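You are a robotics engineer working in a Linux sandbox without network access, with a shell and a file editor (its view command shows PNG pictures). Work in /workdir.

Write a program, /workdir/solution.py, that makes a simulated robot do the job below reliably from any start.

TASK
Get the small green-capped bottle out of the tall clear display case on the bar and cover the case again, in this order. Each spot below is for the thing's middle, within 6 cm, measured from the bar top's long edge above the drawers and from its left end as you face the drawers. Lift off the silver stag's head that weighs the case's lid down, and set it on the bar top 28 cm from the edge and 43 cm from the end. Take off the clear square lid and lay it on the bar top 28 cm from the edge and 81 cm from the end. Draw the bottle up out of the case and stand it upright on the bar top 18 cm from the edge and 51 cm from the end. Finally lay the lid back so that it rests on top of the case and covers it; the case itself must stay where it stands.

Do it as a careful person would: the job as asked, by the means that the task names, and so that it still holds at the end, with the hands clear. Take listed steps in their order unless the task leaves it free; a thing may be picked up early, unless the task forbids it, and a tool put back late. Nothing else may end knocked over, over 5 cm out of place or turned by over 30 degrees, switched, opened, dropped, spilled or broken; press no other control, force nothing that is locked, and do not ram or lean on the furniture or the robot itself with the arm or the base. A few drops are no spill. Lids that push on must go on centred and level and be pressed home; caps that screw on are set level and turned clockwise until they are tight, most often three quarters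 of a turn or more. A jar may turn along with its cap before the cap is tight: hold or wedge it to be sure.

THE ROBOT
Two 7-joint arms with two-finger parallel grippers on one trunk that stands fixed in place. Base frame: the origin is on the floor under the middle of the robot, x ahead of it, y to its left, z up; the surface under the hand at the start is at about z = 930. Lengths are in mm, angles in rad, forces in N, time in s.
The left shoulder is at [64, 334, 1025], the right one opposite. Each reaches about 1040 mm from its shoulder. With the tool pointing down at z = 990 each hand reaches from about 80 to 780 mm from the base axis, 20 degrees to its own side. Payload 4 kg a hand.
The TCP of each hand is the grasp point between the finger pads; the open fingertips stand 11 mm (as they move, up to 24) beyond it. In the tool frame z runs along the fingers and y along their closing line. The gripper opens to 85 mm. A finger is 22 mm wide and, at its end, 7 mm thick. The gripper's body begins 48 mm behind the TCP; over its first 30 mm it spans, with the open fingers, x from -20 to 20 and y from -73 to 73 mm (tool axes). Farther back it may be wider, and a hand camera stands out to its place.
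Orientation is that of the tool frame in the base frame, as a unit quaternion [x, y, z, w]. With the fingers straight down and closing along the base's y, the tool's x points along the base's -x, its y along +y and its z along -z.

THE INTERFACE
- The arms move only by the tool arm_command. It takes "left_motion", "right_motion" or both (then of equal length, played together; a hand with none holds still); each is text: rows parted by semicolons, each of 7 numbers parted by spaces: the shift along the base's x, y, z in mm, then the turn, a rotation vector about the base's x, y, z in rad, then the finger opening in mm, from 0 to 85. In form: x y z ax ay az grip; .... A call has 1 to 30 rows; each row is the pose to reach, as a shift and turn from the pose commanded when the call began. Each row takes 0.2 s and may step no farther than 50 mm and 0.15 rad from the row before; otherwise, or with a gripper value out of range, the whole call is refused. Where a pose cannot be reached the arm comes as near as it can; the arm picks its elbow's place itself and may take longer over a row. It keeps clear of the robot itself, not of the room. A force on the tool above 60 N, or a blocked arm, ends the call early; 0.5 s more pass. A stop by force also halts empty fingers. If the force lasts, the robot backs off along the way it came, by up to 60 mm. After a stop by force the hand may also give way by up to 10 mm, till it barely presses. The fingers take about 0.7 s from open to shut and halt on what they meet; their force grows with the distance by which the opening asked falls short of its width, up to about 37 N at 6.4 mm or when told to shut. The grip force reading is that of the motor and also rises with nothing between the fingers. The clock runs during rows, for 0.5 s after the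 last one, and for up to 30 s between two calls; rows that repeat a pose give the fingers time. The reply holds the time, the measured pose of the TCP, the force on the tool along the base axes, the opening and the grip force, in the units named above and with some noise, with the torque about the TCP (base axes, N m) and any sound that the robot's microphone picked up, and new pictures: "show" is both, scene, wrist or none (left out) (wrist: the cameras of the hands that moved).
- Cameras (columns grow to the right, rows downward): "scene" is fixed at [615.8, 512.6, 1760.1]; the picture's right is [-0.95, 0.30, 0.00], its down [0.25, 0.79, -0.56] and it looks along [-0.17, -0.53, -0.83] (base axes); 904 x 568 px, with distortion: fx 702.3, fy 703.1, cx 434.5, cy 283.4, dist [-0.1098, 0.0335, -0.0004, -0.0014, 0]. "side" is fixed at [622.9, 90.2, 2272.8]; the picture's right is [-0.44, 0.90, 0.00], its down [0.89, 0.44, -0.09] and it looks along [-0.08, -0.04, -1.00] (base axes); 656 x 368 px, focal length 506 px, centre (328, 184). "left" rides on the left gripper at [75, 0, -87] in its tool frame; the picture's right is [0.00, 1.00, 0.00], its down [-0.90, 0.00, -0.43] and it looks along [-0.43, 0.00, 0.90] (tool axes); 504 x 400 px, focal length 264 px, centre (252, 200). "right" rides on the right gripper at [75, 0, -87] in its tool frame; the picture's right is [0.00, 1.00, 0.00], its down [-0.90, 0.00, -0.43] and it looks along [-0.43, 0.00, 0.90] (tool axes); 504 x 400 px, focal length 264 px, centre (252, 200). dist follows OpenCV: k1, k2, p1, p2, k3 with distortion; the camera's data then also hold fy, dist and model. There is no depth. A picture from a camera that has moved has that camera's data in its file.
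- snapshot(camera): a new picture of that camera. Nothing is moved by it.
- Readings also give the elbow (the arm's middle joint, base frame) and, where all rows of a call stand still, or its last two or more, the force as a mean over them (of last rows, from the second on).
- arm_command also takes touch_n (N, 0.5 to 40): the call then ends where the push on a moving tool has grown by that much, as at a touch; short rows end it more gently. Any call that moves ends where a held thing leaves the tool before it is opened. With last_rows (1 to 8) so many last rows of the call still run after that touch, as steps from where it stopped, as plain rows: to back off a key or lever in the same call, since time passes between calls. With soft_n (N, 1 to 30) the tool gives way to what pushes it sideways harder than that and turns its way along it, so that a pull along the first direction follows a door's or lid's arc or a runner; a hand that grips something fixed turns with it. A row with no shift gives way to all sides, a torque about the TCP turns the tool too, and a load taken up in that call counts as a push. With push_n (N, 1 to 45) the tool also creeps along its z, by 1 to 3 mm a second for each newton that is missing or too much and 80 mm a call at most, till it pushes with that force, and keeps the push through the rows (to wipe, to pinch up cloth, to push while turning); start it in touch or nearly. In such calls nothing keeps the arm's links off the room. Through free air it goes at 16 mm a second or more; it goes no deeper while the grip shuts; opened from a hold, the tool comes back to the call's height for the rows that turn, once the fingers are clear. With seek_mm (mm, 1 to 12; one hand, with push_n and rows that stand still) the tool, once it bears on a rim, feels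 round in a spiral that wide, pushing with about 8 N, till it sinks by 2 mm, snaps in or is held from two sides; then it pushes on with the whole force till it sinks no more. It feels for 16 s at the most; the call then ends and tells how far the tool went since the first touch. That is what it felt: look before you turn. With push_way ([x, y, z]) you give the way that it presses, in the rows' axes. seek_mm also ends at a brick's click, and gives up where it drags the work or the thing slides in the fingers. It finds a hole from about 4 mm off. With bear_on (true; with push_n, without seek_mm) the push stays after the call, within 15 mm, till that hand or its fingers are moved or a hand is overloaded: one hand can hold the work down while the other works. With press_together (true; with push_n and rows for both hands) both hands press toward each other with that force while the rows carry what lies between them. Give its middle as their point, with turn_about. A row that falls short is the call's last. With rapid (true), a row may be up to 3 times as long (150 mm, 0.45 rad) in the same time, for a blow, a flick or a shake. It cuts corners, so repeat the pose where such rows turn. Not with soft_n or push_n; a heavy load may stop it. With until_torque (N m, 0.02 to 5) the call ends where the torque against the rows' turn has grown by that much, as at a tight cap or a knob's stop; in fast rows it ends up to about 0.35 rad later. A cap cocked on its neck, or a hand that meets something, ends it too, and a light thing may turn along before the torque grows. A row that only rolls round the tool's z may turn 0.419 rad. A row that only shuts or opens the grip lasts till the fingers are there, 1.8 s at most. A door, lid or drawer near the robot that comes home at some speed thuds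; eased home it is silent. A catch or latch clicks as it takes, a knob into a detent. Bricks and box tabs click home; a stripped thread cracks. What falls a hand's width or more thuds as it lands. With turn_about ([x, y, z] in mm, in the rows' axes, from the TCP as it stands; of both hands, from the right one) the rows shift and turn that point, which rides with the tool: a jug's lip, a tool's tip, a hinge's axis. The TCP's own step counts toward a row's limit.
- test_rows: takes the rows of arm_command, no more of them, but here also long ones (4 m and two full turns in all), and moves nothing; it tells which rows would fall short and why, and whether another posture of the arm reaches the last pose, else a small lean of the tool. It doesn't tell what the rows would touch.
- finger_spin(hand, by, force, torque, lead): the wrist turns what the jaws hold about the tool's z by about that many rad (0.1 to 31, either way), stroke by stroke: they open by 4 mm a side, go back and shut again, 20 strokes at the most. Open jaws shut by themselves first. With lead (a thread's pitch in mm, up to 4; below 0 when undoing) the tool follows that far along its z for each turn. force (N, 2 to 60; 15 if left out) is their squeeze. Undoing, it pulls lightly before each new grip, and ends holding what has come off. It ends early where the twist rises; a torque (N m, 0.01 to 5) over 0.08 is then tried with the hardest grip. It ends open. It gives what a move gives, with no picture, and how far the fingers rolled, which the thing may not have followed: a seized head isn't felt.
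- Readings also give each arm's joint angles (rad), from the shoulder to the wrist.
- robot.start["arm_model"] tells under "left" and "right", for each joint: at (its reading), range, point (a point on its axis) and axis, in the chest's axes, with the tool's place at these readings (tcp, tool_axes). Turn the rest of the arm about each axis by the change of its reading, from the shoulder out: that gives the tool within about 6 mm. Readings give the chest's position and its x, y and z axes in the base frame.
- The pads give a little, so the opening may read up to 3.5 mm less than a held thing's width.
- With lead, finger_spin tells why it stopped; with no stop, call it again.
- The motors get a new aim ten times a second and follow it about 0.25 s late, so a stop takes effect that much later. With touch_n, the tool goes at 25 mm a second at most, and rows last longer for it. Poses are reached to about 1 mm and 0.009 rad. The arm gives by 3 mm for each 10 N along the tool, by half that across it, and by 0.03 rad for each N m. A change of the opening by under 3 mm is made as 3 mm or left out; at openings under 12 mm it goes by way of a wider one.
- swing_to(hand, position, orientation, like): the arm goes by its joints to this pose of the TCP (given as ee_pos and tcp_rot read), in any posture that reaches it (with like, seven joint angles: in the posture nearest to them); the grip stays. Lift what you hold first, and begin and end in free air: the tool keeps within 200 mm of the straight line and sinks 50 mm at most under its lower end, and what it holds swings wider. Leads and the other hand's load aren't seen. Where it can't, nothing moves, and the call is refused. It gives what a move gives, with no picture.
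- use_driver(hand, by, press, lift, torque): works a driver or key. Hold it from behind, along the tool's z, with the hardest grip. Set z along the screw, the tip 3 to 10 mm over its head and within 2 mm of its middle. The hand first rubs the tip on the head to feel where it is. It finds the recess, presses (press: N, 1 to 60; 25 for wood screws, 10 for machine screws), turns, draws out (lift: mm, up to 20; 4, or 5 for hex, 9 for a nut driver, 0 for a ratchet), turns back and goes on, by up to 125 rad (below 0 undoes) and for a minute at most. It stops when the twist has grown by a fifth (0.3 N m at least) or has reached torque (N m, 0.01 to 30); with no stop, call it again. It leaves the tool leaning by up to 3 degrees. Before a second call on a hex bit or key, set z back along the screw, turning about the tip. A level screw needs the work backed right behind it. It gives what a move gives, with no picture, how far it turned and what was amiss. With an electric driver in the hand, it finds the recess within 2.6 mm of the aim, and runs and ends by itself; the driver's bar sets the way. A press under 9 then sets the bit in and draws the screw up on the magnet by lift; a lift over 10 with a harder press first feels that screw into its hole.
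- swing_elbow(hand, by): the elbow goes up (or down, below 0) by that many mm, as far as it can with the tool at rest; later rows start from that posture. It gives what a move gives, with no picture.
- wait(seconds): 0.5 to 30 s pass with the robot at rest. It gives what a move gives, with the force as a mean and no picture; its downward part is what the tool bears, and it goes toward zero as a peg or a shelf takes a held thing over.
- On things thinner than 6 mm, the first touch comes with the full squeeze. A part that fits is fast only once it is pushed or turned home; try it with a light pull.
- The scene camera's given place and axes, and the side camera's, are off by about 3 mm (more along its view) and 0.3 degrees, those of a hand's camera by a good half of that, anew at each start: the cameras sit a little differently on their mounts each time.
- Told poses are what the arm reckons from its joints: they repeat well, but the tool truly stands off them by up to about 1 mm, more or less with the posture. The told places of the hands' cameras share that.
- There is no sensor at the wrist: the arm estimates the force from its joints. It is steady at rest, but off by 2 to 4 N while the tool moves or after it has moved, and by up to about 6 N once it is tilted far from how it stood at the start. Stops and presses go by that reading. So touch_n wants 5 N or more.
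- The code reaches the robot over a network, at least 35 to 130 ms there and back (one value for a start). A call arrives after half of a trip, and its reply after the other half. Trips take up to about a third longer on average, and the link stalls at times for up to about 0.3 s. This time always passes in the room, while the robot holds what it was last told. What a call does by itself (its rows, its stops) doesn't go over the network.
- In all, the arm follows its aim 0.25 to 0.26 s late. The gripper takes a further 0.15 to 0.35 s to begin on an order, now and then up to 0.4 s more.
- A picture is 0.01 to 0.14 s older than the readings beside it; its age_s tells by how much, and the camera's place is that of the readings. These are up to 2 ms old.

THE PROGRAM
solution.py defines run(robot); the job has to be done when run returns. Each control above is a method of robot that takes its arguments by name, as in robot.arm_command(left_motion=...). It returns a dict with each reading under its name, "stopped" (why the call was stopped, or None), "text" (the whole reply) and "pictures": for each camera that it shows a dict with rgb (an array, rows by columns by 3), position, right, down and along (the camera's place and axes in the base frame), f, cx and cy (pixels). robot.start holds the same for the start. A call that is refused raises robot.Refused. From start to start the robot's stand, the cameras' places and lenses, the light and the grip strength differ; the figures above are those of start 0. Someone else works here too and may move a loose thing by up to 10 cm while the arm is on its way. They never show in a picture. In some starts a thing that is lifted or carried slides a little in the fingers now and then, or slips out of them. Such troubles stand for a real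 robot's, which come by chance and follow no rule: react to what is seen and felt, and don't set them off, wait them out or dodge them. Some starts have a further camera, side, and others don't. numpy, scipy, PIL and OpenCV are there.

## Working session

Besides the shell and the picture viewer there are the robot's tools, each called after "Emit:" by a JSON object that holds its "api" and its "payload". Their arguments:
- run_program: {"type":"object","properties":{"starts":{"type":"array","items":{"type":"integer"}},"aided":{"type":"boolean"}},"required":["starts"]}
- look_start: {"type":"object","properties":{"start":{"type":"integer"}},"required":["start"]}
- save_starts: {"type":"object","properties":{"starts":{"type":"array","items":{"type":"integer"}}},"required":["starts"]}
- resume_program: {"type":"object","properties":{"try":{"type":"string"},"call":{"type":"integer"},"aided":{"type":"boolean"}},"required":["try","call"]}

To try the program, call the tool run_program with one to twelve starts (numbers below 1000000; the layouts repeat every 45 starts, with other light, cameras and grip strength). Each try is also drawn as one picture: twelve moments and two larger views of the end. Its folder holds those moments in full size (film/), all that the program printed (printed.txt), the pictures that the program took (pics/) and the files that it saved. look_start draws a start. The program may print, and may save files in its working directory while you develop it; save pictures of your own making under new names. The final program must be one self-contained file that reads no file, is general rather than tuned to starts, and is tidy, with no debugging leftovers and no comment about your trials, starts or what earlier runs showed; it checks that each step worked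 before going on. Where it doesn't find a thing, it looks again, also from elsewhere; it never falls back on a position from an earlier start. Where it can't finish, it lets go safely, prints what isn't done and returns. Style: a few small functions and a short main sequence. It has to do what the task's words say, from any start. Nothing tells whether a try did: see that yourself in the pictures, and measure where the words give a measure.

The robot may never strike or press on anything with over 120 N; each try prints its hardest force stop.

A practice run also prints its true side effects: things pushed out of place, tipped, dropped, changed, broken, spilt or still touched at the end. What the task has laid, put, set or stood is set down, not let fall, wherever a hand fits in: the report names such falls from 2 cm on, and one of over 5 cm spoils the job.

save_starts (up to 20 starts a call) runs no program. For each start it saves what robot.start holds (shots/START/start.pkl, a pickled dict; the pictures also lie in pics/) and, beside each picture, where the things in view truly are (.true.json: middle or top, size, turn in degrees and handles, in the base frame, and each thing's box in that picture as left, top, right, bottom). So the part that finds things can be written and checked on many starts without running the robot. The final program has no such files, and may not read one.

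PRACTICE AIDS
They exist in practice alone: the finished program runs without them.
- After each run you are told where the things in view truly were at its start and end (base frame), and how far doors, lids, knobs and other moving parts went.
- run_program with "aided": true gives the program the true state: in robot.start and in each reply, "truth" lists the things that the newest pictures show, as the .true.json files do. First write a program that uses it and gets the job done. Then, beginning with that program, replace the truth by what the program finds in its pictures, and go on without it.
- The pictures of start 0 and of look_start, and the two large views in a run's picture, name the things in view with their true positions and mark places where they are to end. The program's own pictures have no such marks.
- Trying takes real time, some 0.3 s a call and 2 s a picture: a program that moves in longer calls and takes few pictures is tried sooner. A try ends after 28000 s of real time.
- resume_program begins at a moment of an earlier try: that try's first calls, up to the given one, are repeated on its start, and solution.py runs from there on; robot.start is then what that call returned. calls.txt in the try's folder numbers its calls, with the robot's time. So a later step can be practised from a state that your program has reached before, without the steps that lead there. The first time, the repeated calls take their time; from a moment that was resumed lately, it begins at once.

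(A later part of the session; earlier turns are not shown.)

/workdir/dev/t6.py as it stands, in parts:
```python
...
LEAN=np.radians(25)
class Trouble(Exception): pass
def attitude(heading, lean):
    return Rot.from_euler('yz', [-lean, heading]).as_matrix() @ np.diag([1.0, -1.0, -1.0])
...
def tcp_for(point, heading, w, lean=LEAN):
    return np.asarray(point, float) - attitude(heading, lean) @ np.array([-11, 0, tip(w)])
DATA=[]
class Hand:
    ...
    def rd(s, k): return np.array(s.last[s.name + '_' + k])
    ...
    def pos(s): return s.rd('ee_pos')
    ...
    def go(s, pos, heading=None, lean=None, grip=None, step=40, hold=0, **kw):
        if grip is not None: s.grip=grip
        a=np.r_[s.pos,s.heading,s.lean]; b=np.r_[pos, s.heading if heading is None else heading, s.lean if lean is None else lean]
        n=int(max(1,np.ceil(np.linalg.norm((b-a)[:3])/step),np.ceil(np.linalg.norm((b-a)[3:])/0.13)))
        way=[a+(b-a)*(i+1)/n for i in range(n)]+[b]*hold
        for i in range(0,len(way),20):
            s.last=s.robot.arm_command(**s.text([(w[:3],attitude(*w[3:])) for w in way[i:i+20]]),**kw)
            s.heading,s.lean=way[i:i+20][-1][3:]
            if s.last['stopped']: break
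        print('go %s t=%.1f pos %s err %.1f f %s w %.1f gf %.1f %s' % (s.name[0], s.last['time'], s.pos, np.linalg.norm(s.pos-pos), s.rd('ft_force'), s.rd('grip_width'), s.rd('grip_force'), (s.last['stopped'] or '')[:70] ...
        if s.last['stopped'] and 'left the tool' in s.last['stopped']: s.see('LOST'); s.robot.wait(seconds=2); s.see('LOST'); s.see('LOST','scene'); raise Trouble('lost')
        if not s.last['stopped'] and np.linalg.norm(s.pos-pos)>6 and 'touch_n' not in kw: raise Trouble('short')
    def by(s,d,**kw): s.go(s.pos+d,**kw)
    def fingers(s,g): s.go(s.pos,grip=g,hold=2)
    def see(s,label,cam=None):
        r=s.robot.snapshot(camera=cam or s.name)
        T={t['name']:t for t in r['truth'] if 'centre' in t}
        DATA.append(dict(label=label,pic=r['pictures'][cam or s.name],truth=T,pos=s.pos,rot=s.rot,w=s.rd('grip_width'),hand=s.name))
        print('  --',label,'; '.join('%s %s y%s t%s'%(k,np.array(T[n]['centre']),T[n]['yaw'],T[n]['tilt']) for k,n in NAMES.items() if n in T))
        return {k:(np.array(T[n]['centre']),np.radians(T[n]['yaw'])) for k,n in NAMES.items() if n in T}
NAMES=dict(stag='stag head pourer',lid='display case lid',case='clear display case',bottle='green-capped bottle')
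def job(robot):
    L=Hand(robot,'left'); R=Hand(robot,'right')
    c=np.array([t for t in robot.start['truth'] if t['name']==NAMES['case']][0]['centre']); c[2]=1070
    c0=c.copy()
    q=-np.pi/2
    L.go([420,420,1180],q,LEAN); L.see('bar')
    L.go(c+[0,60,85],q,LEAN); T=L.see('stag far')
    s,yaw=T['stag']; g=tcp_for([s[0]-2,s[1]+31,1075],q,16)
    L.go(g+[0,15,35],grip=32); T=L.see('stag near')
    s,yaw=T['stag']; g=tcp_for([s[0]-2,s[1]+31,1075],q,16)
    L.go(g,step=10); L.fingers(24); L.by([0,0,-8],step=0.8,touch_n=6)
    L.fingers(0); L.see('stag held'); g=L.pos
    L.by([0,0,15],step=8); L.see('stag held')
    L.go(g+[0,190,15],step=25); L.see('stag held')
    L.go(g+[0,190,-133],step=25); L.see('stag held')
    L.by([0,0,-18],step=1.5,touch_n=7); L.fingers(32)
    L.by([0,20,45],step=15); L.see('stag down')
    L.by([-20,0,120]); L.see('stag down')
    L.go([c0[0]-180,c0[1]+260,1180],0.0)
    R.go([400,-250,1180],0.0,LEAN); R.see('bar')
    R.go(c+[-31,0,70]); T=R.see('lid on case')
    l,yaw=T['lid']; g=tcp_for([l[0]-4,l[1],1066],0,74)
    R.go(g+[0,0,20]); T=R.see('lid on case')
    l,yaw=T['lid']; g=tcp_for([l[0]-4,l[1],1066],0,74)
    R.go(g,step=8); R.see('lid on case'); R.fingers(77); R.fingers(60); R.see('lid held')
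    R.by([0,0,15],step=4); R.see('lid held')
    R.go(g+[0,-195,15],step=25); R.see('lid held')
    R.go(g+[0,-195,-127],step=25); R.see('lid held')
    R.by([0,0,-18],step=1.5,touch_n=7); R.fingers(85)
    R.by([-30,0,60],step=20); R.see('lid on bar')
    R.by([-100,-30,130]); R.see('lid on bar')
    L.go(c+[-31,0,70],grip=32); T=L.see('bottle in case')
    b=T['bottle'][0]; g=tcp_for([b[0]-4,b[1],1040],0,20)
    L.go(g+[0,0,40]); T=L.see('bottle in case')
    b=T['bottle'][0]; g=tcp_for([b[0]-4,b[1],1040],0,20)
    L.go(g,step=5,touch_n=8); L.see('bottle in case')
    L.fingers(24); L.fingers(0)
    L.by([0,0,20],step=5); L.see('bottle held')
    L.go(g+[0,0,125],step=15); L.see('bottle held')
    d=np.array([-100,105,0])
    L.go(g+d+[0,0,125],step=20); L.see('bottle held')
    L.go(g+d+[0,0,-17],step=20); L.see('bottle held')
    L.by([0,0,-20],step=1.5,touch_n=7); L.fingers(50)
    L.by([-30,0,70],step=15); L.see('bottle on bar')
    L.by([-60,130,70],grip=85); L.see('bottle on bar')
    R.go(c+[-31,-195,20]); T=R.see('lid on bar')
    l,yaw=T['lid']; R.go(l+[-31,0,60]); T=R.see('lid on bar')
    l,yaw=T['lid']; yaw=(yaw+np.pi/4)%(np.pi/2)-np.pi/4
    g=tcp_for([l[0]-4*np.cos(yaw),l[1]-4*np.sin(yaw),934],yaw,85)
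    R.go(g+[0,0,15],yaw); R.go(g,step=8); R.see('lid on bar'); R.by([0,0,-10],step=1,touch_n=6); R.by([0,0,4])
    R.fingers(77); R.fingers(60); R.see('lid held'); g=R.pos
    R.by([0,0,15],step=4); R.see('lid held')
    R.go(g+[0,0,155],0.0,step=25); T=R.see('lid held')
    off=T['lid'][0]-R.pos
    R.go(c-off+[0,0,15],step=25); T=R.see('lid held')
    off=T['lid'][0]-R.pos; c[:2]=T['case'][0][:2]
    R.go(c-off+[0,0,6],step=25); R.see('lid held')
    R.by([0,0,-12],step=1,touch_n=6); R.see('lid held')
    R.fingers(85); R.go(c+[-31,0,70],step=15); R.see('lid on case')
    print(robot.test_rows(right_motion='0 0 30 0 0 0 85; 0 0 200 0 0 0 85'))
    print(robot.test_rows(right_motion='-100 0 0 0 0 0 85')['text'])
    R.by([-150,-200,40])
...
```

View /workdir/v/a.png

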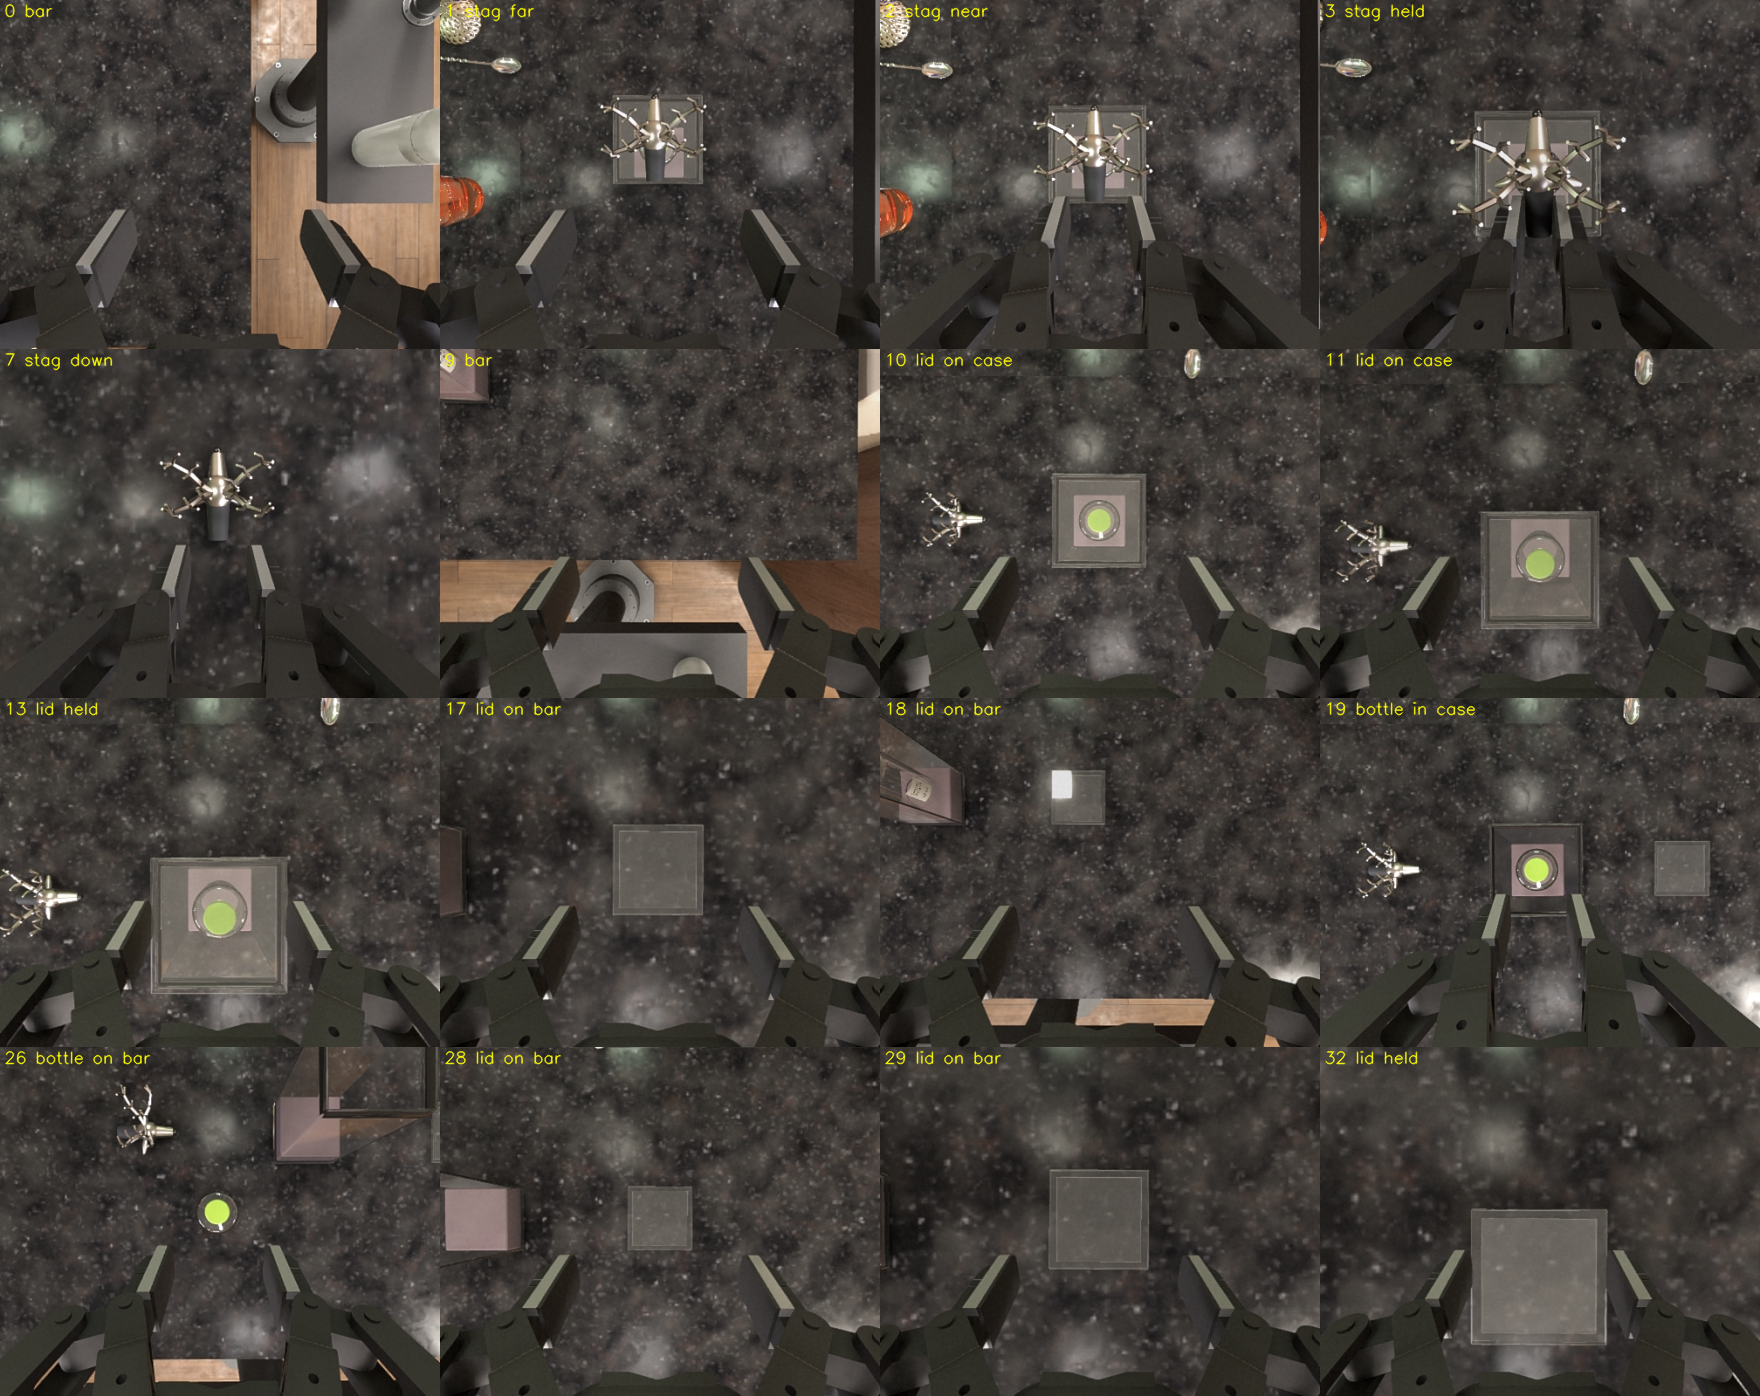

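```bash
cd /workdir && python3 - <<'E'
src=open('dev/t6.py').read()
head=src[:src.index('def job(robot)')]
head=head.replace("        print('go %s","        if s.last['stopped'] or 'heard' in s.last['text'] or np.linalg.norm(s.pos-pos)>3: print('go %s")
head=head.replace("class Trouble(Exception): pass","class Trouble(Exception): pass\nclass Lost(Trouble): pass")
head=head.replace("raise Trouble('lost')","raise Lost('lost')")
head=head.replace("        print('  --',label,","        if 'held' in label:\n            t=T.get(NAMES[label.split()[0]])\n            if t: print('  rel',label,s.pos,np.array(t['centre'])-s.pos,t['yaw'],t['tilt'],s.rd('grip_width'))\n        else: print('  --',label,")
body='''
q=-np.pi/2
def wrap(a,p=np.pi/2): return (a+p/2)%p-p/2
def stag(L,c):
    L.go(c+[0,60,85],q,LEAN); T=L.see('stag far')
    s,yaw=T['stag']; g=tcp_for([s[0]-2,s[1]+31,1075],q,16)
    L.go(g+[0,15,35],grip=32); T=L.see('stag near')
    s,yaw=T['stag']; g=tcp_for([s[0]-2,s[1]+31,1075],q,16)
    L.go(g,step=10); L.fingers(24); L.by([0,0,-8],step=0.8,touch_n=6)
    L.fingers(0); L.see('stag held'); g=L.pos
    L.by([0,0,15],step=8)
    L.go(g+[0,190,15],step=25); L.see('stag held')
    L.go(g+[0,190,-133],step=25); L.see('stag held')
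    L.by([0,0,-18],step=1.5,touch_n=7); L.fingers(32)
    L.by([0,20,45],step=15); L.see('stag down')
    L.by([-20,0,120])
def lid_off(R,c):
    R.go(c+[-31,0,70],0.0,LEAN,85); T=R.see('lid on case')
    l,yaw=T['lid']; g=tcp_for([l[0]-4,l[1],1062],0,74)
    R.go(g+[0,0,20]); R.go(g,step=8); R.fingers(77); R.fingers(60); R.see('lid held')
    R.by([0,0,20],step=4); R.see('lid held')
    R.go(g+[0,-195,20],step=25); R.see('lid held')
    R.go(g+[0,-195,-124],step=25); R.see('lid held')
    R.by([0,0,-18],step=1.5,touch_n=7); R.fingers(85)
    R.by([-30,0,60],step=20); R.see('lid on bar')
def bottle(L,c):
    L.go(c+[-31,0,70],0.0,LEAN,grip=32); T=L.see('bottle in case')
    b=T['bottle'][0]; g=tcp_for([b[0]-4,b[1],1040],0,20)
    L.go(g+[0,0,40])
    L.go(g,step=5,touch_n=8)
    L.fingers(24); L.fingers(0)
    L.by([0,0,20],step=5); L.see('bottle held')
    L.go(g+[0,0,125],step=15); L.see('bottle held')
    d=np.array([-100,105,0])
    L.go(g+d+[0,0,125],step=20); L.see('bottle held')
    L.go(g+d+[0,0,-17],step=20); L.see('bottle held')
    L.by([0,0,-20],step=1.5,touch_n=7); L.fingers(50)
    L.by([-30,0,70],step=15); L.see('bottle on bar')
def lid_on(R,c):
    R.go(c+[-31,-195,20],0.0,LEAN,85); T=R.see('lid on bar')
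    l,yaw=T['lid']; R.go(l+[-31,0,60]); T=R.see('lid on bar')
    l,yaw=T['lid']; yaw=wrap(yaw)
    g=tcp_for([l[0]-4*np.cos(yaw),l[1]-4*np.sin(yaw),934],yaw,85)
    R.go(g+[0,0,15],yaw); R.go(g,step=8); R.by([0,0,-10],step=1,touch_n=6); R.by([0,0,4])
    R.fingers(77); R.fingers(60); R.see('lid held'); g=R.pos
    R.go(g+[0,0,155],0.0,step=25); T=R.see('lid held')
    off=T['lid'][0]-R.pos
    R.go(c-off+[0,0,15],step=25); T=R.see('lid held')
    off=T['lid'][0]-R.pos; c=np.r_[T['case'][0][:2],1070]
    R.go(c-off+[0,0,6],step=25)
    R.by([0,0,-12],step=1,touch_n=6); R.see('lid held')
    R.fingers(85); R.go(c+[-31,0,70],step=15); R.see('lid on case')
def step(f,H,c,n=1):
    for i in range(n):
        try: f(H,c); return True
        except Trouble as e:
            print('TROUBLE',f.__name__,e); H.go(np.r_[H.pos[:2],1150],grip=85)
def job(robot):
    L=Hand(robot,'left'); R=Hand(robot,'right')
    c=np.array([t for t in robot.start['truth'] if t['name']==NAMES['case']][0]['centre']); c[2]=1070
    L.go([470,540,1180],q,LEAN); L.see('bar'); print('truth' in L.last, len(L.last.get('truth',[])))
    step(stag,L,c)
    L.go([c[0]-180,c[1]+260,1180],0.0)
    R.go([400,-250,1180],0.0,LEAN); R.see('bar')
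    step(lid_off,R,c); R.go([480,-280,1150])
    step(bottle,L,c); L.go(L.pos+[-60,130,70],grip=85)
    step(lid_on,R,c,3)
    R.go([480,-280,1150])
def run(robot):
    try: job(robot)
    except Trouble as e: print('TROUBLE',e)
    pickle.dump(DATA,open('data.pkl','wb'))
'''
open('dev/t8.py','w').write(head+body)
E
cp dev/t8.py solution.py
```

```text
(no output)
```

Emit:
{"api": "run_program", "payload": {"starts": [0,4,6,12,18,24], "aided": true}}

```text
start 0: the program ran to its end; ended at 106 s after 81 calls; force stops 0; side effects: stag pourer tipped; picture: runs/011_start0/film.png
truly, at the start (base frame, mm): stag head pourer middle [652.0, 49.0, 1099.0], turned 0.0 degrees; bar top top [748.0, 50.0, 930.0], turned -90.0 degrees; display case lid middle [650.0, 50.0, 1070.0], turned 0.0 degrees; clear display case middle [650.0, 50.0, 1000.0], turned 0.0 degrees
truly, at the end (base frame, mm): stag head pourer middle [710.0, 121.0, 959.0], turned 88.0 degrees; bar top top [748.0, 50.0, 930.0], turned -90.0 degrees; display case lid middle [651.0, 37.0, 1073.0], turned 0.0 degrees; green-capped bottle middle [550.0, 149.0, 976.0], turned -94.0 degrees; clear display case middle [651.0, 37.0, 1000.0], turned -11.0 degrees; green bottle cap middle [550.0, 149.0, 1023.0], turned -94.0 degrees; hip flask cap middle [872.0, -393.0, 1022.0], turned -102.0 degrees; round hip flask middle [872.0, -393.0, 977.0], turned -102.0 degrees
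truly, parts that move: top left bar cupboard drawer slides from 0 (shut) to 455 (open) mm: 0 at the start, 0 to 0 on the way, 0 at the end; gift box lid turns from 0 (shut) to 170 (open) degrees: -0 at the start, -0 to -0 on the way, -0 at the end
00.] y-13.0 t0
  -- lid on case stag [710. 121. 959.] y88.0 t78; lid [ 650.   37. 1070.] y-13.0 t0; case [ 649.   38. 1000.] y-13.0 t0
  rel lid held [ 648.7   37.2 1081.7] [  1.3  -0.2 -11.7] -12.0 0 78.8
  rel lid held [ 649.2   37.  1100.4] [  2.8   0.  -12.4] -11.0 2 77.2
  rel lid held [ 649.1 -158.2 1101.5] [  2.9  -0.8 -12.5] -11.0 2 77.2
  rel lid held [ 649.6 -157.6  957. ] [  2.4  -0.4 -13. ] -11.0 2 77.2
go r t=49.4 pos [ 649.8 -158.1  947.5] err 8.5 f [-1.2  0.6  1.3] w 77.2 gf 35.9 stopped in row 10 (right hand): the force on the tool changed by as mu
  -- lid on bar stag [710. 121. 959.] y88.0 t78; lid [ 652. -158.  933.] y-10.0 t0; case [ 651.   36. 1000.] y-11.0 t0
  -- bottle in case stag [710. 121. 959.] y88.0 t78; lid [ 652. -158.  933.] y-10.0 t0; case [ 651.   36. 1000.] y-11.0 t0; bottle [ 651.   43. 1004.] y-94.0 t0
  rel bottle held [ 646.2   42.9 1088.6] [  4.8   0.1 -63.6] -94.0 1 21.2
  rel bottle held [ 646.    43.  1192.6] [  5.    0.  -63.6] -94.0 1 21.2
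  rel bottle held [ 546.5  147.7 1192.6] [  4.5   0.3 -63.6] -94.0 1 21.2
  rel bottle held [ 545.5  148.3 1050.3] [  4.5  -0.3 -63.3] -94.0 1 21.2
go l t=74.5 pos [ 546.3  148.  1040.4] err 10.1 f [-2.5 -1.8 -0.4] w 21.2 gf 36.6 stopped in row 12 (left hand): the force on the tool changed by as muc
  -- bottle on bar stag [710. 121. 959.] y88.0 t78; lid [ 652. -158.  933.] y-10.0 t0; case [ 651.   37. 1000.] y-11.0 t0; bottle [550. 149. 976.] y-94.0 t0
  -- lid on bar stag [710. 121. 959.] y88.0 t78; lid [ 652. -158.  933.] y-10.0 t0; case [ 651.   37. 1000.] y-11.0 t0; bottle [550. 149. 976.] y-94.0 t0
  -- lid on bar stag [710. 121. 959.] y88.0 t78; lid [ 652. -158.  933.] y-10.0 t0; case [ 651.   37. 1000.] y-11.0 t0; bottle [550. 149. 976.] y-94.0 t0
go r t=88.3 pos [ 653.2 -158.7  944. ] err 4.2 f [-0.5  2.   0.7] w 85.2 gf 0.2 stopped in row 10 (right hand): the force on the tool changed by as mu
  rel lid held [ 653.8 -158.4  948.8] [ -1.8   0.4 -15.8] -10.0 0 74.0
  rel lid held [ 653.6 -158.7 1103.3] [ -1.6   0.7 -18.3] 0.0 0 74.0
  rel lid held [ 651.7   49.8 1102.7] [ -1.7   0.2 -18.7] 0.0 0 74.0
go r t=100.5 pos [ 652.4   36.9 1091.5] err 8.5 f [-0.6 -0.3 -0.1] w 74.0 gf 37.0 stopped in row 10 (right hand): the force on the tool changed by as mu
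  rel lid held [ 652.4   36.9 1091.5] [ -1.4   0.1 -18.5] 0.0 0 74.0
  -- lid on case stag [710. 121. 959.] y88.0 t78; lid [ 651.   37. 1073.] y0.0 t0; case [ 651.   37. 1000.] y-11.0 t0; bottle [550. 149. 976.] y-94.0 t0

start 4: the program ran to its end; ended at 110 s after 84 calls; force stops 0; side effects: none; picture: runs/011_start4/film.png
truly, at the start (base frame, mm): stag head pourer middle [652.0, -1.0, 1099.0], turned 0.0 degrees; bar top top [747.0, 0.0, 930.0], turned -90.0 degrees; display case lid middle [650.0, 0.0, 1070.0], turned 0.0 degrees; clear display case middle [650.0, 0.0, 1000.0], turned 0.0 degrees
truly, at the end (base frame, mm): stag head pourer middle [651.0, 189.0, 956.0], turned 1.0 degrees; bar top top [747.0, 0.0, 930.0], turned -90.0 degrees; display case lid middle [650.0, -1.0, 1070.0], turned 0.0 degrees; green-capped bottle middle [551.0, 106.0, 976.0], turned -90.0 degrees; clear display case middle [650.0, 0.0, 1000.0], turned 0.0 degrees; green bottle cap middle [551.0, 106.0, 1023.0], turned -90.0 degrees; hip flask cap middle [872.0, -443.0, 1022.0], turned -102.0 degrees
truly, parts that move: top left bar cupboard drawer slides from 0 (shut) to 455 (open) mm: 0 at the start, 0 to 0 on the way, 0 at the end; second left bar cupboard drawer slides from 0 (shut) to 455 (open) mm: 0 at the start, 0 to 0 on the way, 0 at the end; gift box lid turns from 0 (shut) to 170 (open) degrees: -0 at the start, -0 to -0 on the way, -0 at the end
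id [ 650.    0. 1070.] y0.0 t0; case [ 650.    0. 1000.] y0.0 t0
  -- lid on case stag [651. 189. 956.] y1.0 t1; lid [ 650.    0. 1070.] y0.0 t0; case [ 650.    0. 1000.] y0.0 t0
  rel lid held [ 648.8    0.1 1081.4] [  1.2  -0.1 -11.4] 0.0 0 74.1
  rel lid held [ 648.6    0.2 1101.2] [  1.4  -0.2 -11.2] 0.0 1 74.1
  rel lid held [ 648.7 -195.5 1100.8] [  1.3  -0.5 -10.8] 0.0 0 74.1
  rel lid held [ 650.6 -194.9  956.4] [  1.4  -0.1 -11.4] 0.0 0 74.1
go r t=53.7 pos [ 650.3 -194.1  949.2] err 10.8 f [ 0.7 -2.7  2.5] w 74.1 gf 37.0 stopped in row 10 (right hand): the force on the tool changed by as mu
  -- lid on bar stag [651. 189. 956.] y1.0 t1; lid [ 651. -196.  933.] y0.0 t0; case [ 650.    0. 1000.] y0.0 t0
  -- bottle in case stag [651. 189. 956.] y1.0 t1; lid [ 651. -196.  933.] y0.0 t0; case [ 650.    0. 1000.] y0.0 t0; bottle [ 650.    0. 1004.] y-90.0 t0
  rel bottle held [ 644.8   -0.7 1088. ] [  5.2   0.7 -63. ] -90.0 0 21.1
  rel bottle held [ 644.8   -0.7 1192.3] [  5.2   0.7 -62.3] -90.0 1 21.1
  rel bottle held [ 545.3  106.1 1192.7] [  4.7  -0.1 -62.7] -90.0 0 21.1
  rel bottle held [ 545.6  104.6 1050.4] [  5.4   1.4 -63.4] -90.0 1 21.1
go l t=77.9 pos [ 546.   104.9 1039.7] err 9.3 f [ 1.  -0.1  2. ] w 21.1 gf 36.8 stopped in row 13 (left hand): the force on the tool changed by as muc
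  -- bottle on bar stag [651. 189. 956.] y1.0 t1; lid [ 651. -196.  933.] y0.0 t0; case [ 650.    0. 1000.] y0.0 t0; bottle [551. 106. 976.] y-90.0 t0
  -- lid on bar stag [651. 189. 956.] y1.0 t1; lid [ 651. -196.  933.] y0.0 t0; case [ 650.    0. 1000.] y0.0 t0; bottle [551. 106. 976.] y-90.0 t0
  -- lid on bar stag [651. 189. 956.] y1.0 t1; lid [ 651. -196.  933.] y0.0 t0; case [ 650.    0. 1000.] y0.0 t0; bottle [551. 106. 976.] y-90.0 t0
go r t=91.4 pos [ 652.1 -195.6  944.7] err 5.6 f [-1.2 -2.9  3.2] w 84.6 gf 0.0 stopped in row 10 (right hand): the force on the tool changed by as mu
  rel lid held [ 652.3 -194.9  948.5] [ -1.3  -0.1 -15.5] 0.0 0 74.1
  rel lid held [ 651.9 -195.  1102.9] [ -0.9   0.  -15.9] 0.0 1 74.1
  rel lid held [ 651.    -0.  1100.4] [ -1.    0.  -15.4] 0.0 0 74.1
go r t=104.3 pos [ 651.2   -0.3 1085.7] err 5.9 f [-1.1 -2.5  2.1] w 74.1 gf 36.9 stopped in row 12 (right hand): the force on the tool changed by as mu
  rel lid held [ 651.2   -0.3 1085.7] [ -1.2   0.3 -15.7] 0.0 0 74.1
  -- lid on case stag [651. 189. 956.] y1.0 t1; lid [ 650.   -1. 1070.] y0.0 t0; case [ 650.    0. 1000.] y0.0 t0; bottle [551. 106. 976.] y-90.0 t0

start 6: the program ran to its end; ended at 110 s after 84 calls; force stops 0; side effects: none; picture: runs/011_start6/film.png
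truly, at the start (base frame, mm): stag head pourer middle [602.0, -1.0, 1099.0], turned 0.0 degrees; bar top top [697.0, 0.0, 930.0], turned -90.0 degrees; display case lid middle [600.0, 0.0, 1070.0], turned 0.0 degrees; clear display case middle [600.0, 0.0, 1000.0], turned 0.0 degrees
truly, at the end (base frame, mm): stag head pourer middle [600.0, 189.0, 956.0], turned 0.0 degrees; bar top top [697.0, 0.0, 930.0], turned -90.0 degrees; display case lid middle [600.0, 0.0, 1070.0], turned 0.0 degrees; green-capped bottle middle [500.0, 105.0, 976.0], turned -90.0 degrees; clear display case middle [600.0, 0.0, 1000.0], turned 0.0 degrees; green bottle cap middle [500.0, 105.0, 1023.0], turned -90.0 degrees; hip flask cap middle [822.0, -443.0, 1022.0], turned -102.0 degrees; round hip flask middle [822.0, -443.0, 977.0], turned -102.0 degrees; gift box lid middle [892.0, -402.0, 1053.0], turned to -0.0 degrees (shut 0.0, open 170.0)
truly, parts that move: second left bar cupboard drawer slides from 0 (shut) to 455 (open) mm: 0 at the start, 0 to 0 on the way, 0 at the end; gift box lid turns from 0 (shut) to 170 (open) degrees: -0 at the start, -0 to -0 on the way, -0 at the end
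id [ 599.    0. 1070.] y0.0 t0; case [ 600.    0. 1000.] y0.0 t0
  -- lid on case stag [600. 189. 956.] y0.0 t1; lid [ 599.    0. 1070.] y0.0 t0; case [ 600.    0. 1000.] y0.0 t0
  rel lid held [ 598.5    0.  1080.9] [  0.5   0.  -10.9] 0.0 0 74.1
  rel lid held [ 598.5    0.5 1101.2] [  0.5  -0.5 -11.2] 0.0 1 74.1
  rel lid held [ 597.8 -194.9 1100. ] [  1.2  -0.1 -11. ] 0.0 1 74.1
  rel lid held [ 599.3 -195.2  957. ] [  0.7   0.2 -12. ] 0.0 3 74.1
go r t=53.8 pos [ 598.9 -195.8  949.4] err 10.4 f [-1.3 -0.7  0.3] w 74.1 gf 43.5 stopped in row 10 (right hand): the force on the tool changed by as mu
  -- lid on bar stag [600. 189. 956.] y0.0 t1; lid [ 600. -196.  933.] y0.0 t0; case [ 600.    0. 1000.] y0.0 t0
  -- bottle in case stag [600. 189. 956.] y0.0 t1; lid [ 600. -196.  933.] y0.0 t0; case [ 600.    0. 1000.] y0.0 t0; bottle [ 600.    0. 1004.] y-90.0 t0
  rel bottle held [ 595.3   -0.6 1087.3] [  4.7   0.6 -63.3] -90.0 1 21.3
  rel bottle held [ 595.4    0.1 1193.3] [  5.6  -0.1 -63.3] -90.0 0 21.3
  rel bottle held [ 494.7  105.6 1192.1] [  5.3   0.4 -63.1] -90.0 1 21.3
  rel bottle held [ 495.7  104.2 1050.6] [  5.3  -0.2 -62.6] -90.0 0 21.3
go l t=78.3 pos [ 495.7  104.5 1039.7] err 9.1 f [1.2 0.8 0.9] w 21.3 gf 44.0 stopped in row 12 (left hand): the force on the tool changed by as muc
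  -- bottle on bar stag [600. 189. 956.] y0.0 t1; lid [ 600. -196.  933.] y0.0 t0; case [ 600.    0. 1000.] y0.0 t0; bottle [500. 105. 976.] y-90.0 t0
  -- lid on bar stag [600. 189. 956.] y0.0 t1; lid [ 600. -196.  933.] y0.0 t0; case [ 600.    0. 1000.] y0.0 t0; bottle [500. 105. 976.] y-90.0 t0
  -- lid on bar stag [600. 189. 956.] y0.0 t1; lid [ 552. -121.  933.] y-2.0 t0; case [ 600.    0. 1000.] y0.0 t0; bottle [500. 105. 976.] y-90.0 t0
go r t=91.9 pos [ 553.4 -120.5  945. ] err 6.2 f [-0.6 -1.   1.4] w 85.2 gf 0.1 stopped in row 10 (right hand): the force on the tool changed by as mu
  rel lid held [ 553.4 -121.3  949.2] [ -1.4   0.3 -16.2] -2.0 0 74.1
  rel lid held [ 552.8 -120.9 1103.3] [ -0.8  -0.1 -16.3] 0.0 1 74.1
  rel lid held [ 601.2   -0.  1101.8] [ -0.2   0.  -15.8] -1.0 0 74.1
go r t=104.7 pos [ 600.5    0.2 1086.4] err 7.9 f [-1.4 -1.4  0.9] w 74.1 gf 44.0 stopped in row 11 (right hand): the force on the tool changed by as mu
  rel lid held [ 600.5    0.2 1086.4] [ -0.5  -0.2 -16.4] 0.0 0 74.1
  -- lid on case stag [600. 189. 956.] y0.0 t1; lid [ 600.    0. 1070.] y0.0 t0; case [ 600.    0. 1000.] y0.0 t0; bottle [500. 105. 976.] y-90.0 t0

start 12: the program ran to its end; ended at 108 s after 83 calls; force stops 0; side effects: none; picture: runs/011_start12/film.png
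truly, at the start (base frame, mm): stag head pourer middle [602.0, -51.0, 1099.0], turned 0.0 degrees; bar top top [697.0, -50.0, 930.0], turned -90.0 degrees; display case lid middle [600.0, -50.0, 1070.0], turned 0.0 degrees; clear display case middle [600.0, -50.0, 1000.0], turned 0.0 degrees
truly, at the end (base frame, mm): stag head pourer middle [611.0, 121.0, 956.0], turned 24.0 degrees; bar top top [697.0, -50.0, 930.0], turned -90.0 degrees; display case lid middle [600.0, -49.0, 1070.0], turned 0.0 degrees; green-capped bottle middle [501.0, 56.0, 976.0], turned -90.0 degrees; clear display case middle [600.0, -50.0, 1000.0], turned 0.0 degrees; green bottle cap middle [501.0, 56.0, 1023.0], turned -90.0 degrees; hip flask cap middle [822.0, -493.0, 1022.0], turned -102.0 degrees; round hip flask middle [822.0, -493.0, 977.0], turned -102.0 degrees
truly, parts that move: top left bar cupboard drawer slides from 0 (shut) to 455 (open) mm: 0 at the start, 0 to 0 on the way, 0 at the end; second left bar cupboard drawer slides from 0 (shut) to 455 (open) mm: 0 at the start, 0 to 0 on the way, 0 at the end; right bar cupboard drawer slides from 0 (shut) to 455 (open) mm: 0 at the start, 0 to 0 on the way, 0 at the end; gift box lid turns from 0 (shut) to 170 (open) degrees: -0 at the start, -0 to -0 on the way, -0 at the end
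 601.  -50. 1070.] y0.0 t0; case [ 600.  -50. 1000.] y0.0 t0
  -- lid on case stag [611. 121. 956.] y24.0 t1; lid [ 601.  -50. 1070.] y0.0 t0; case [ 600.  -50. 1000.] y0.0 t0
  rel lid held [ 600.9  -50.2 1082. ] [  0.1   1.2 -12. ] 0.0 0 73.9
  rel lid held [ 600.2  -49.7 1101.7] [  0.8   1.7 -11.7] 0.0 0 73.9
  rel lid held [ 600.2 -245.6 1101.3] [  0.8   0.6 -11.3] 0.0 1 73.9
  rel lid held [ 599.8 -244.3  956. ] [  1.2   1.3 -11. ] 0.0 1 73.9
go r t=52.0 pos [ 600.8 -245.   948.5] err 10.6 f [-1.2  0.5  2.2] w 73.9 gf 33.8 stopped in row 10 (right hand): the force on the tool changed by as mu
  -- lid on bar stag [611. 121. 956.] y24.0 t1; lid [ 601. -244.  933.] y0.0 t0; case [ 600.  -50. 1000.] y0.0 t0
  -- bottle in case stag [611. 121. 956.] y24.0 t1; lid [ 601. -244.  933.] y0.0 t0; case [ 600.  -50. 1000.] y0.0 t0; bottle [ 600.  -50. 1004.] y-90.0 t0
  rel bottle held [ 594.9  -50.  1087.7] [  5.1   0.  -63.7] -90.0 0 21.1
  rel bottle held [ 596.   -49.6 1193.5] [  5.    0.6 -63.5] -90.0 0 21.1
  rel bottle held [ 494.3   54.8 1192.2] [  5.7   0.2 -63.2] -90.0 0 21.1
  rel bottle held [ 496.    55.4 1050.7] [  6.    0.6 -63.7] -90.0 1 21.1
go l t=77.7 pos [ 495.7   55.3 1039.7] err 9.0 f [0.1 0.6 1. ] w 21.1 gf 33.6 stopped in row 12 (left hand): the force on the tool changed by as muc
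  -- bottle on bar stag [611. 121. 956.] y24.0 t1; lid [ 601. -244.  933.] y0.0 t0; case [ 600.  -50. 1000.] y0.0 t0; bottle [501.  56. 976.] y-90.0 t0
  -- lid on bar stag [611. 121. 956.] y24.0 t1; lid [ 601. -244.  933.] y0.0 t0; case [ 600.  -50. 1000.] y0.0 t0; bottle [501.  56. 976.] y-90.0 t0
  -- lid on bar stag [611. 121. 956.] y24.0 t1; lid [ 601. -244.  933.] y0.0 t0; case [ 600.  -50. 1000.] y0.0 t0; bottle [501.  56. 976.] y-90.0 t0
go r t=91.3 pos [ 602.6 -243.5  944.4] err 5.4 f [-1.2 -0.4  2.8] w 84.8 gf 0.3 stopped in row 9 (right hand): the force on the tool changed by as muc
  rel lid held [ 603.1 -243.6  948.6] [ -2.1   1.6 -15.6] 0.0 0 73.9
  rel lid held [ 602.2 -244.2 1102.4] [ -1.2   1.2 -15.4] 0.0 1 73.9
  rel lid held [ 601.6  -50.8 1100.8] [ -1.6   0.8 -15.8] 0.0 0 73.9
go r t=102.4 pos [ 601.9  -50.2 1085.7] err 5.8 f [-1.4  0.8  4. ] w 73.9 gf 33.7 stopped in row 12 (right hand): the force on the tool changed by as mu
  rel lid held [ 601.9  -50.2 1085.7] [ -1.9   1.2 -15.7] 0.0 0 73.9
  -- lid on case stag [611. 121. 956.] y24.0 t1; lid [ 600.  -49. 1070.] y0.0 t0; case [ 600.  -50. 1000.] y0.0 t0; bottle [501.  56. 976.] y-90.0 t0

start 18: the program ran to its end; ended at 106 s after 81 calls; force stops 0; side effects: none; picture: runs/011_start18/film.png
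truly, at the start (base frame, mm): stag head pourer middle [552.0, -1.0, 1099.0], turned 0.0 degrees; bar top top [647.0, 0.0, 930.0], turned -90.0 degrees; display case lid middle [550.0, 0.0, 1070.0], turned 0.0 degrees; clear display case middle [550.0, 0.0, 1000.0], turned 0.0 degrees
truly, at the end (base frame, mm): stag head pourer middle [558.0, -2.0, 1101.0], turned -6.0 degrees; bar top top [647.0, 0.0, 930.0], turned -90.0 degrees; display case lid middle [549.0, -1.0, 1072.0], turned 0.0 degrees; green-capped bottle middle [551.0, 6.0, 1004.0], turned -94.0 degrees; clear display case middle [550.0, -1.0, 1000.0], turned 1.0 degrees; green bottle cap middle [551.0, 6.0, 1051.0], turned -94.0 degrees; hip flask cap middle [772.0, -443.0, 1022.0], turned -102.0 degrees; round hip flask middle [772.0, -443.0, 977.0], turned -102.0 degrees; gift box lid middle [842.0, -402.0, 1053.0], turned to -0.0 degrees (shut 0.0, open 170.0); cream gift box middle [844.0, -404.0, 991.0], turned -49.0 degrees; sample bottle cap middle [800.0, -545.0, 1038.0], turned -90.0 degrees; playing card box middle [871.0, -361.0, 975.0], turned -49.0 degrees; julep strainer middle [879.0, -195.0, 941.0], turned -94.0 degrees
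truly, parts that move: gift box lid turns from 0 (shut) to 170 (open) degrees: -0 at the start, -0 to -0 on the way, -0 at the end
 -1. 1070.] y0.0 t0; case [ 550.    0. 1000.] y0.0 t0
  rel lid held [ 549.3   -1.2 1085. ] [  1.7   0.2 -15. ] 1.0 0 73.9
go r t=42.3 pos [ 549.5   -1.8 1100.8] err 4.2 f [ 0.3 -1.4 -1.6] w 73.9 gf 39.5 
  rel lid held [ 549.5   -1.8 1100.8] [  1.5  -0.2 -14.8] 1.0 1 73.9
  rel lid held [ 549.2 -195.3 1100.5] [  1.8   0.3 -17.5] 0.0 4 73.9
  rel lid held [ 549.7 -196.9  957.8] [  2.3  -0.1 -16.8] 0.0 4 73.9
go r t=49.3 pos [ 550.2 -196.6  951.9] err 12.1 f [ 0.3 -1.1  0.7] w 73.9 gf 39.9 stopped in row 8 (right hand): the force on the tool changed by as muc
  -- lid on bar stag [ 557. -197.  962.] y-6.0 t1; lid [ 552. -196.  933.] y0.0 t0; case [ 550.   -1. 1000.] y1.0 t0
  -- bottle in case stag [ 557. -197.  962.] y-6.0 t1; lid [ 552. -196.  933.] y0.0 t0; case [ 550.   -1. 1000.] y1.0 t0; bottle [ 551.    6. 1004.] y-94.0 t0
go l t=60.9 pos [ 546.7    6.4 1089.2] err 21.5 f [-1.  -1.2  1.5] w 31.7 gf 0.0 stopped in row 7 (left hand): the force on the tool changed by as much
  rel bottle held [ 546.8    6.6 1108.5] [   4.2   -0.6 -104.5] -94.0 0 0.0
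  rel bottle held [ 546.     5.9 1192.9] [   5.     0.1 -188.9] -94.0 0 0.0
  rel bottle held [ 446.1  110.2 1191.8] [ 104.9 -104.2 -187.8] -94.0 0 0.0
  rel bottle held [ 446.   111.6 1051.3] [ 105.  -105.6  -47.3] -94.0 0 0.0
  -- bottle on bar stag [ 557. -197.  962.] y-6.0 t1; lid [ 552. -196.  933.] y0.0 t0; case [ 550.   -1. 1000.] y1.0 t0; bottle [ 551.    6. 1004.] y-94.0 t0
  -- lid on bar stag [ 557. -197.  962.] y-6.0 t1; lid [ 552. -196.  933.] y0.0 t0; case [ 550.   -1. 1000.] y1.0 t0; bottle [ 551.    6. 1004.] y-94.0 t0
  -- lid on bar stag [ 557. -197.  962.] y-6.0 t1; lid [ 552. -196.  933.] y0.0 t0; case [ 550.   -1. 1000.] y1.0 t0; bottle [ 551.    6. 1004.] y-94.0 t0
go r t=88.4 pos [ 554.1 -195.1  946.3] err 6.6 f [ 0.5 -0.6  0.4] w 85.1 gf 0.2 stopped in row 9 (right hand): the force on the tool changed by as muc
  rel lid held [ 553.1 -195.1  951.2] [ -1.1   0.1 -18.2] 0.0 0 73.9
  rel lid held [ 553.1 -194.9 1105.4] [ -1.1  -0.1 -18.4] 0.0 4 73.9
  rel lid held [ 551.3    0.5 1103.3] [ -1.3   0.5 -18.3] 0.0 3 73.9
go r t=99.8 pos [ 550.4   -1.5 1090.1] err 7.6 f [-0.1 -0.8  1.8] w 73.9 gf 39.2 stopped in row 9 (right hand): the force on the tool changed by as muc
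  rel lid held [ 550.4   -1.5 1090.1] [ -1.4   0.5 -18.1] 0.0 2 73.9
  -- lid on case stag [ 558.   -2. 1101.] y-6.0 t3; lid [ 549.   -1. 1072.] y0.0 t2; case [ 550.   -1. 1000.] y1.0 t0; bottle [ 551.    6. 1004.] y-94.0 t0

start 24: the program ran to its end; ended at 103 s after 81 calls; force stops 0; side effects: stag pourer tipped; stag pourer was dropped, not set down; picture: runs/011_start24/film.png
truly, at the start (base frame, mm): stag head pourer middle [652.0, -1.0, 1099.0], turned 0.0 degrees; bar top top [747.0, 0.0, 930.0], turned -90.0 degrees; display case lid middle [650.0, 0.0, 1070.0], turned 0.0 degrees; clear display case middle [650.0, 0.0, 1000.0], turned 0.0 degrees
truly, at the end (base frame, mm): stag head pourer middle [790.0, 41.0, 958.0], turned 62.0 degrees; bar top top [747.0, 0.0, 930.0], turned -90.0 degrees; display case lid middle [653.0, -4.0, 1073.0], turned 0.0 degrees; green-capped bottle middle [553.0, 101.0, 976.0], turned -93.0 degrees; clear display case middle [653.0, -6.0, 1000.0], turned -4.0 degrees; green bottle cap middle [553.0, 101.0, 1023.0], turned -93.0 degrees; hip flask cap middle [872.0, -443.0, 1022.0], turned -102.0 degrees
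truly, parts that move: top left bar cupboard drawer slides from 0 (shut) to 455 (open) mm: 0 at the start, 0 to 0 on the way, 0 at the end; gift box lid turns from 0 (shut) to 170 (open) degrees: -0 at the start, -0 to -0 on the way, -0 at the end
; case [ 653.   -7. 1000.] y-5.0 t0
  -- lid on case stag [790.  41. 958.] y62.0 t113; lid [ 653.   -7. 1070.] y-5.0 t0; case [ 653.   -7. 1000.] y-5.0 t0
  rel lid held [ 651.9   -6.9 1080.7] [  1.1   0.9 -10.7] -5.0 0 75.8
  rel lid held [ 651.8   -6.  1099.9] [  0.2   1.  -10.9] -4.0 1 75.8
  rel lid held [ 652.8 -202.8 1101.7] [  1.2   0.8 -10.7] -5.0 0 75.8
  rel lid held [ 652.  -201.6  956.1] [  1.    1.6 -10.1] -4.0 1 75.8
go r t=48.3 pos [ 651.5 -201.4  947.8] err 9.7 f [-3.2  0.2 -0.5] w 75.8 gf 38.7 stopped in row 10 (right hand): the force on the tool changed by as mu
  -- lid on bar stag [790.  41. 958.] y62.0 t113; lid [ 652. -200.  933.] y-2.0 t0; case [ 653.   -6. 1000.] y-4.0 t0
  -- bottle in case stag [790.  41. 958.] y62.0 t113; lid [ 652. -200.  933.] y-2.0 t0; case [ 653.   -6. 1000.] y-4.0 t0; bottle [ 652.   -3. 1004.] y-93.0 t0
  rel bottle held [ 646.6   -3.5 1087.7] [  5.4   0.5 -62.7] -93.0 0 21.1
  rel bottle held [ 647.   -3. 1191.] [  6.   0. -63.] -93.0 1 21.1
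  rel bottle held [ 547.4  102.4 1193.2] [  6.6  -0.4 -62.2] -93.0 0 21.1
  rel bottle held [ 547.   101.6 1051.7] [  6.    0.4 -62.7] -93.0 0 21.1
go l t=72.1 pos [ 547.   101.3 1039.3] err 7.6 f [0.4 1.4 0.6] w 21.1 gf 38.2 stopped in row 14 (left hand): the force on the tool changed by as muc
  -- bottle on bar stag [790.  41. 958.] y62.0 t113; lid [ 652. -200.  933.] y-2.0 t0; case [ 653.   -6. 1000.] y-4.0 t0; bottle [553. 101. 976.] y-93.0 t0
  -- lid on bar stag [790.  41. 958.] y62.0 t113; lid [ 652. -200.  933.] y-2.0 t0; case [ 653.   -6. 1000.] y-4.0 t0; bottle [553. 101. 976.] y-93.0 t0
  -- lid on bar stag [790.  41. 958.] y62.0 t113; lid [ 652. -200.  933.] y-2.0 t0; case [ 653.   -6. 1000.] y-4.0 t0; bottle [553. 101. 976.] y-93.0 t0
go r t=85.6 pos [ 652.6 -200.1  944.1] err 4.6 f [-0.8  0.   1.3] w 85.1 gf 0.4 stopped in row 10 (right hand): the force on the tool changed by as mu
  rel lid held [ 653.3 -200.1  948.4] [ -1.3   1.1 -15.4] -2.0 0 74.0
  rel lid held [ 652.9 -200.1 1103.4] [ -0.9   1.1 -15.4] 0.0 0 74.0
  rel lid held [ 651.1   -1.7 1100. ] [ -1.1   0.7 -17. ] 0.0 0 74.0
go r t=96.6 pos [ 653.    -5.  1092.2] err 11.1 f [-1.6 -1.7  1.6] w 74.0 gf 38.9 stopped in row 8 (right hand): the force on the tool changed by as muc
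  rel lid held [ 653.    -5.  1092.2] [ -1.    1.  -19.2] 0.0 0 74.0
  -- lid on case stag [790.  41. 958.] y62.0 t113; lid [ 653.   -4. 1073.] y0.0 t0; case [ 653.   -6. 1000.] y-4.0 t0; bottle [553. 101. 976.] y-93.0 t0
```

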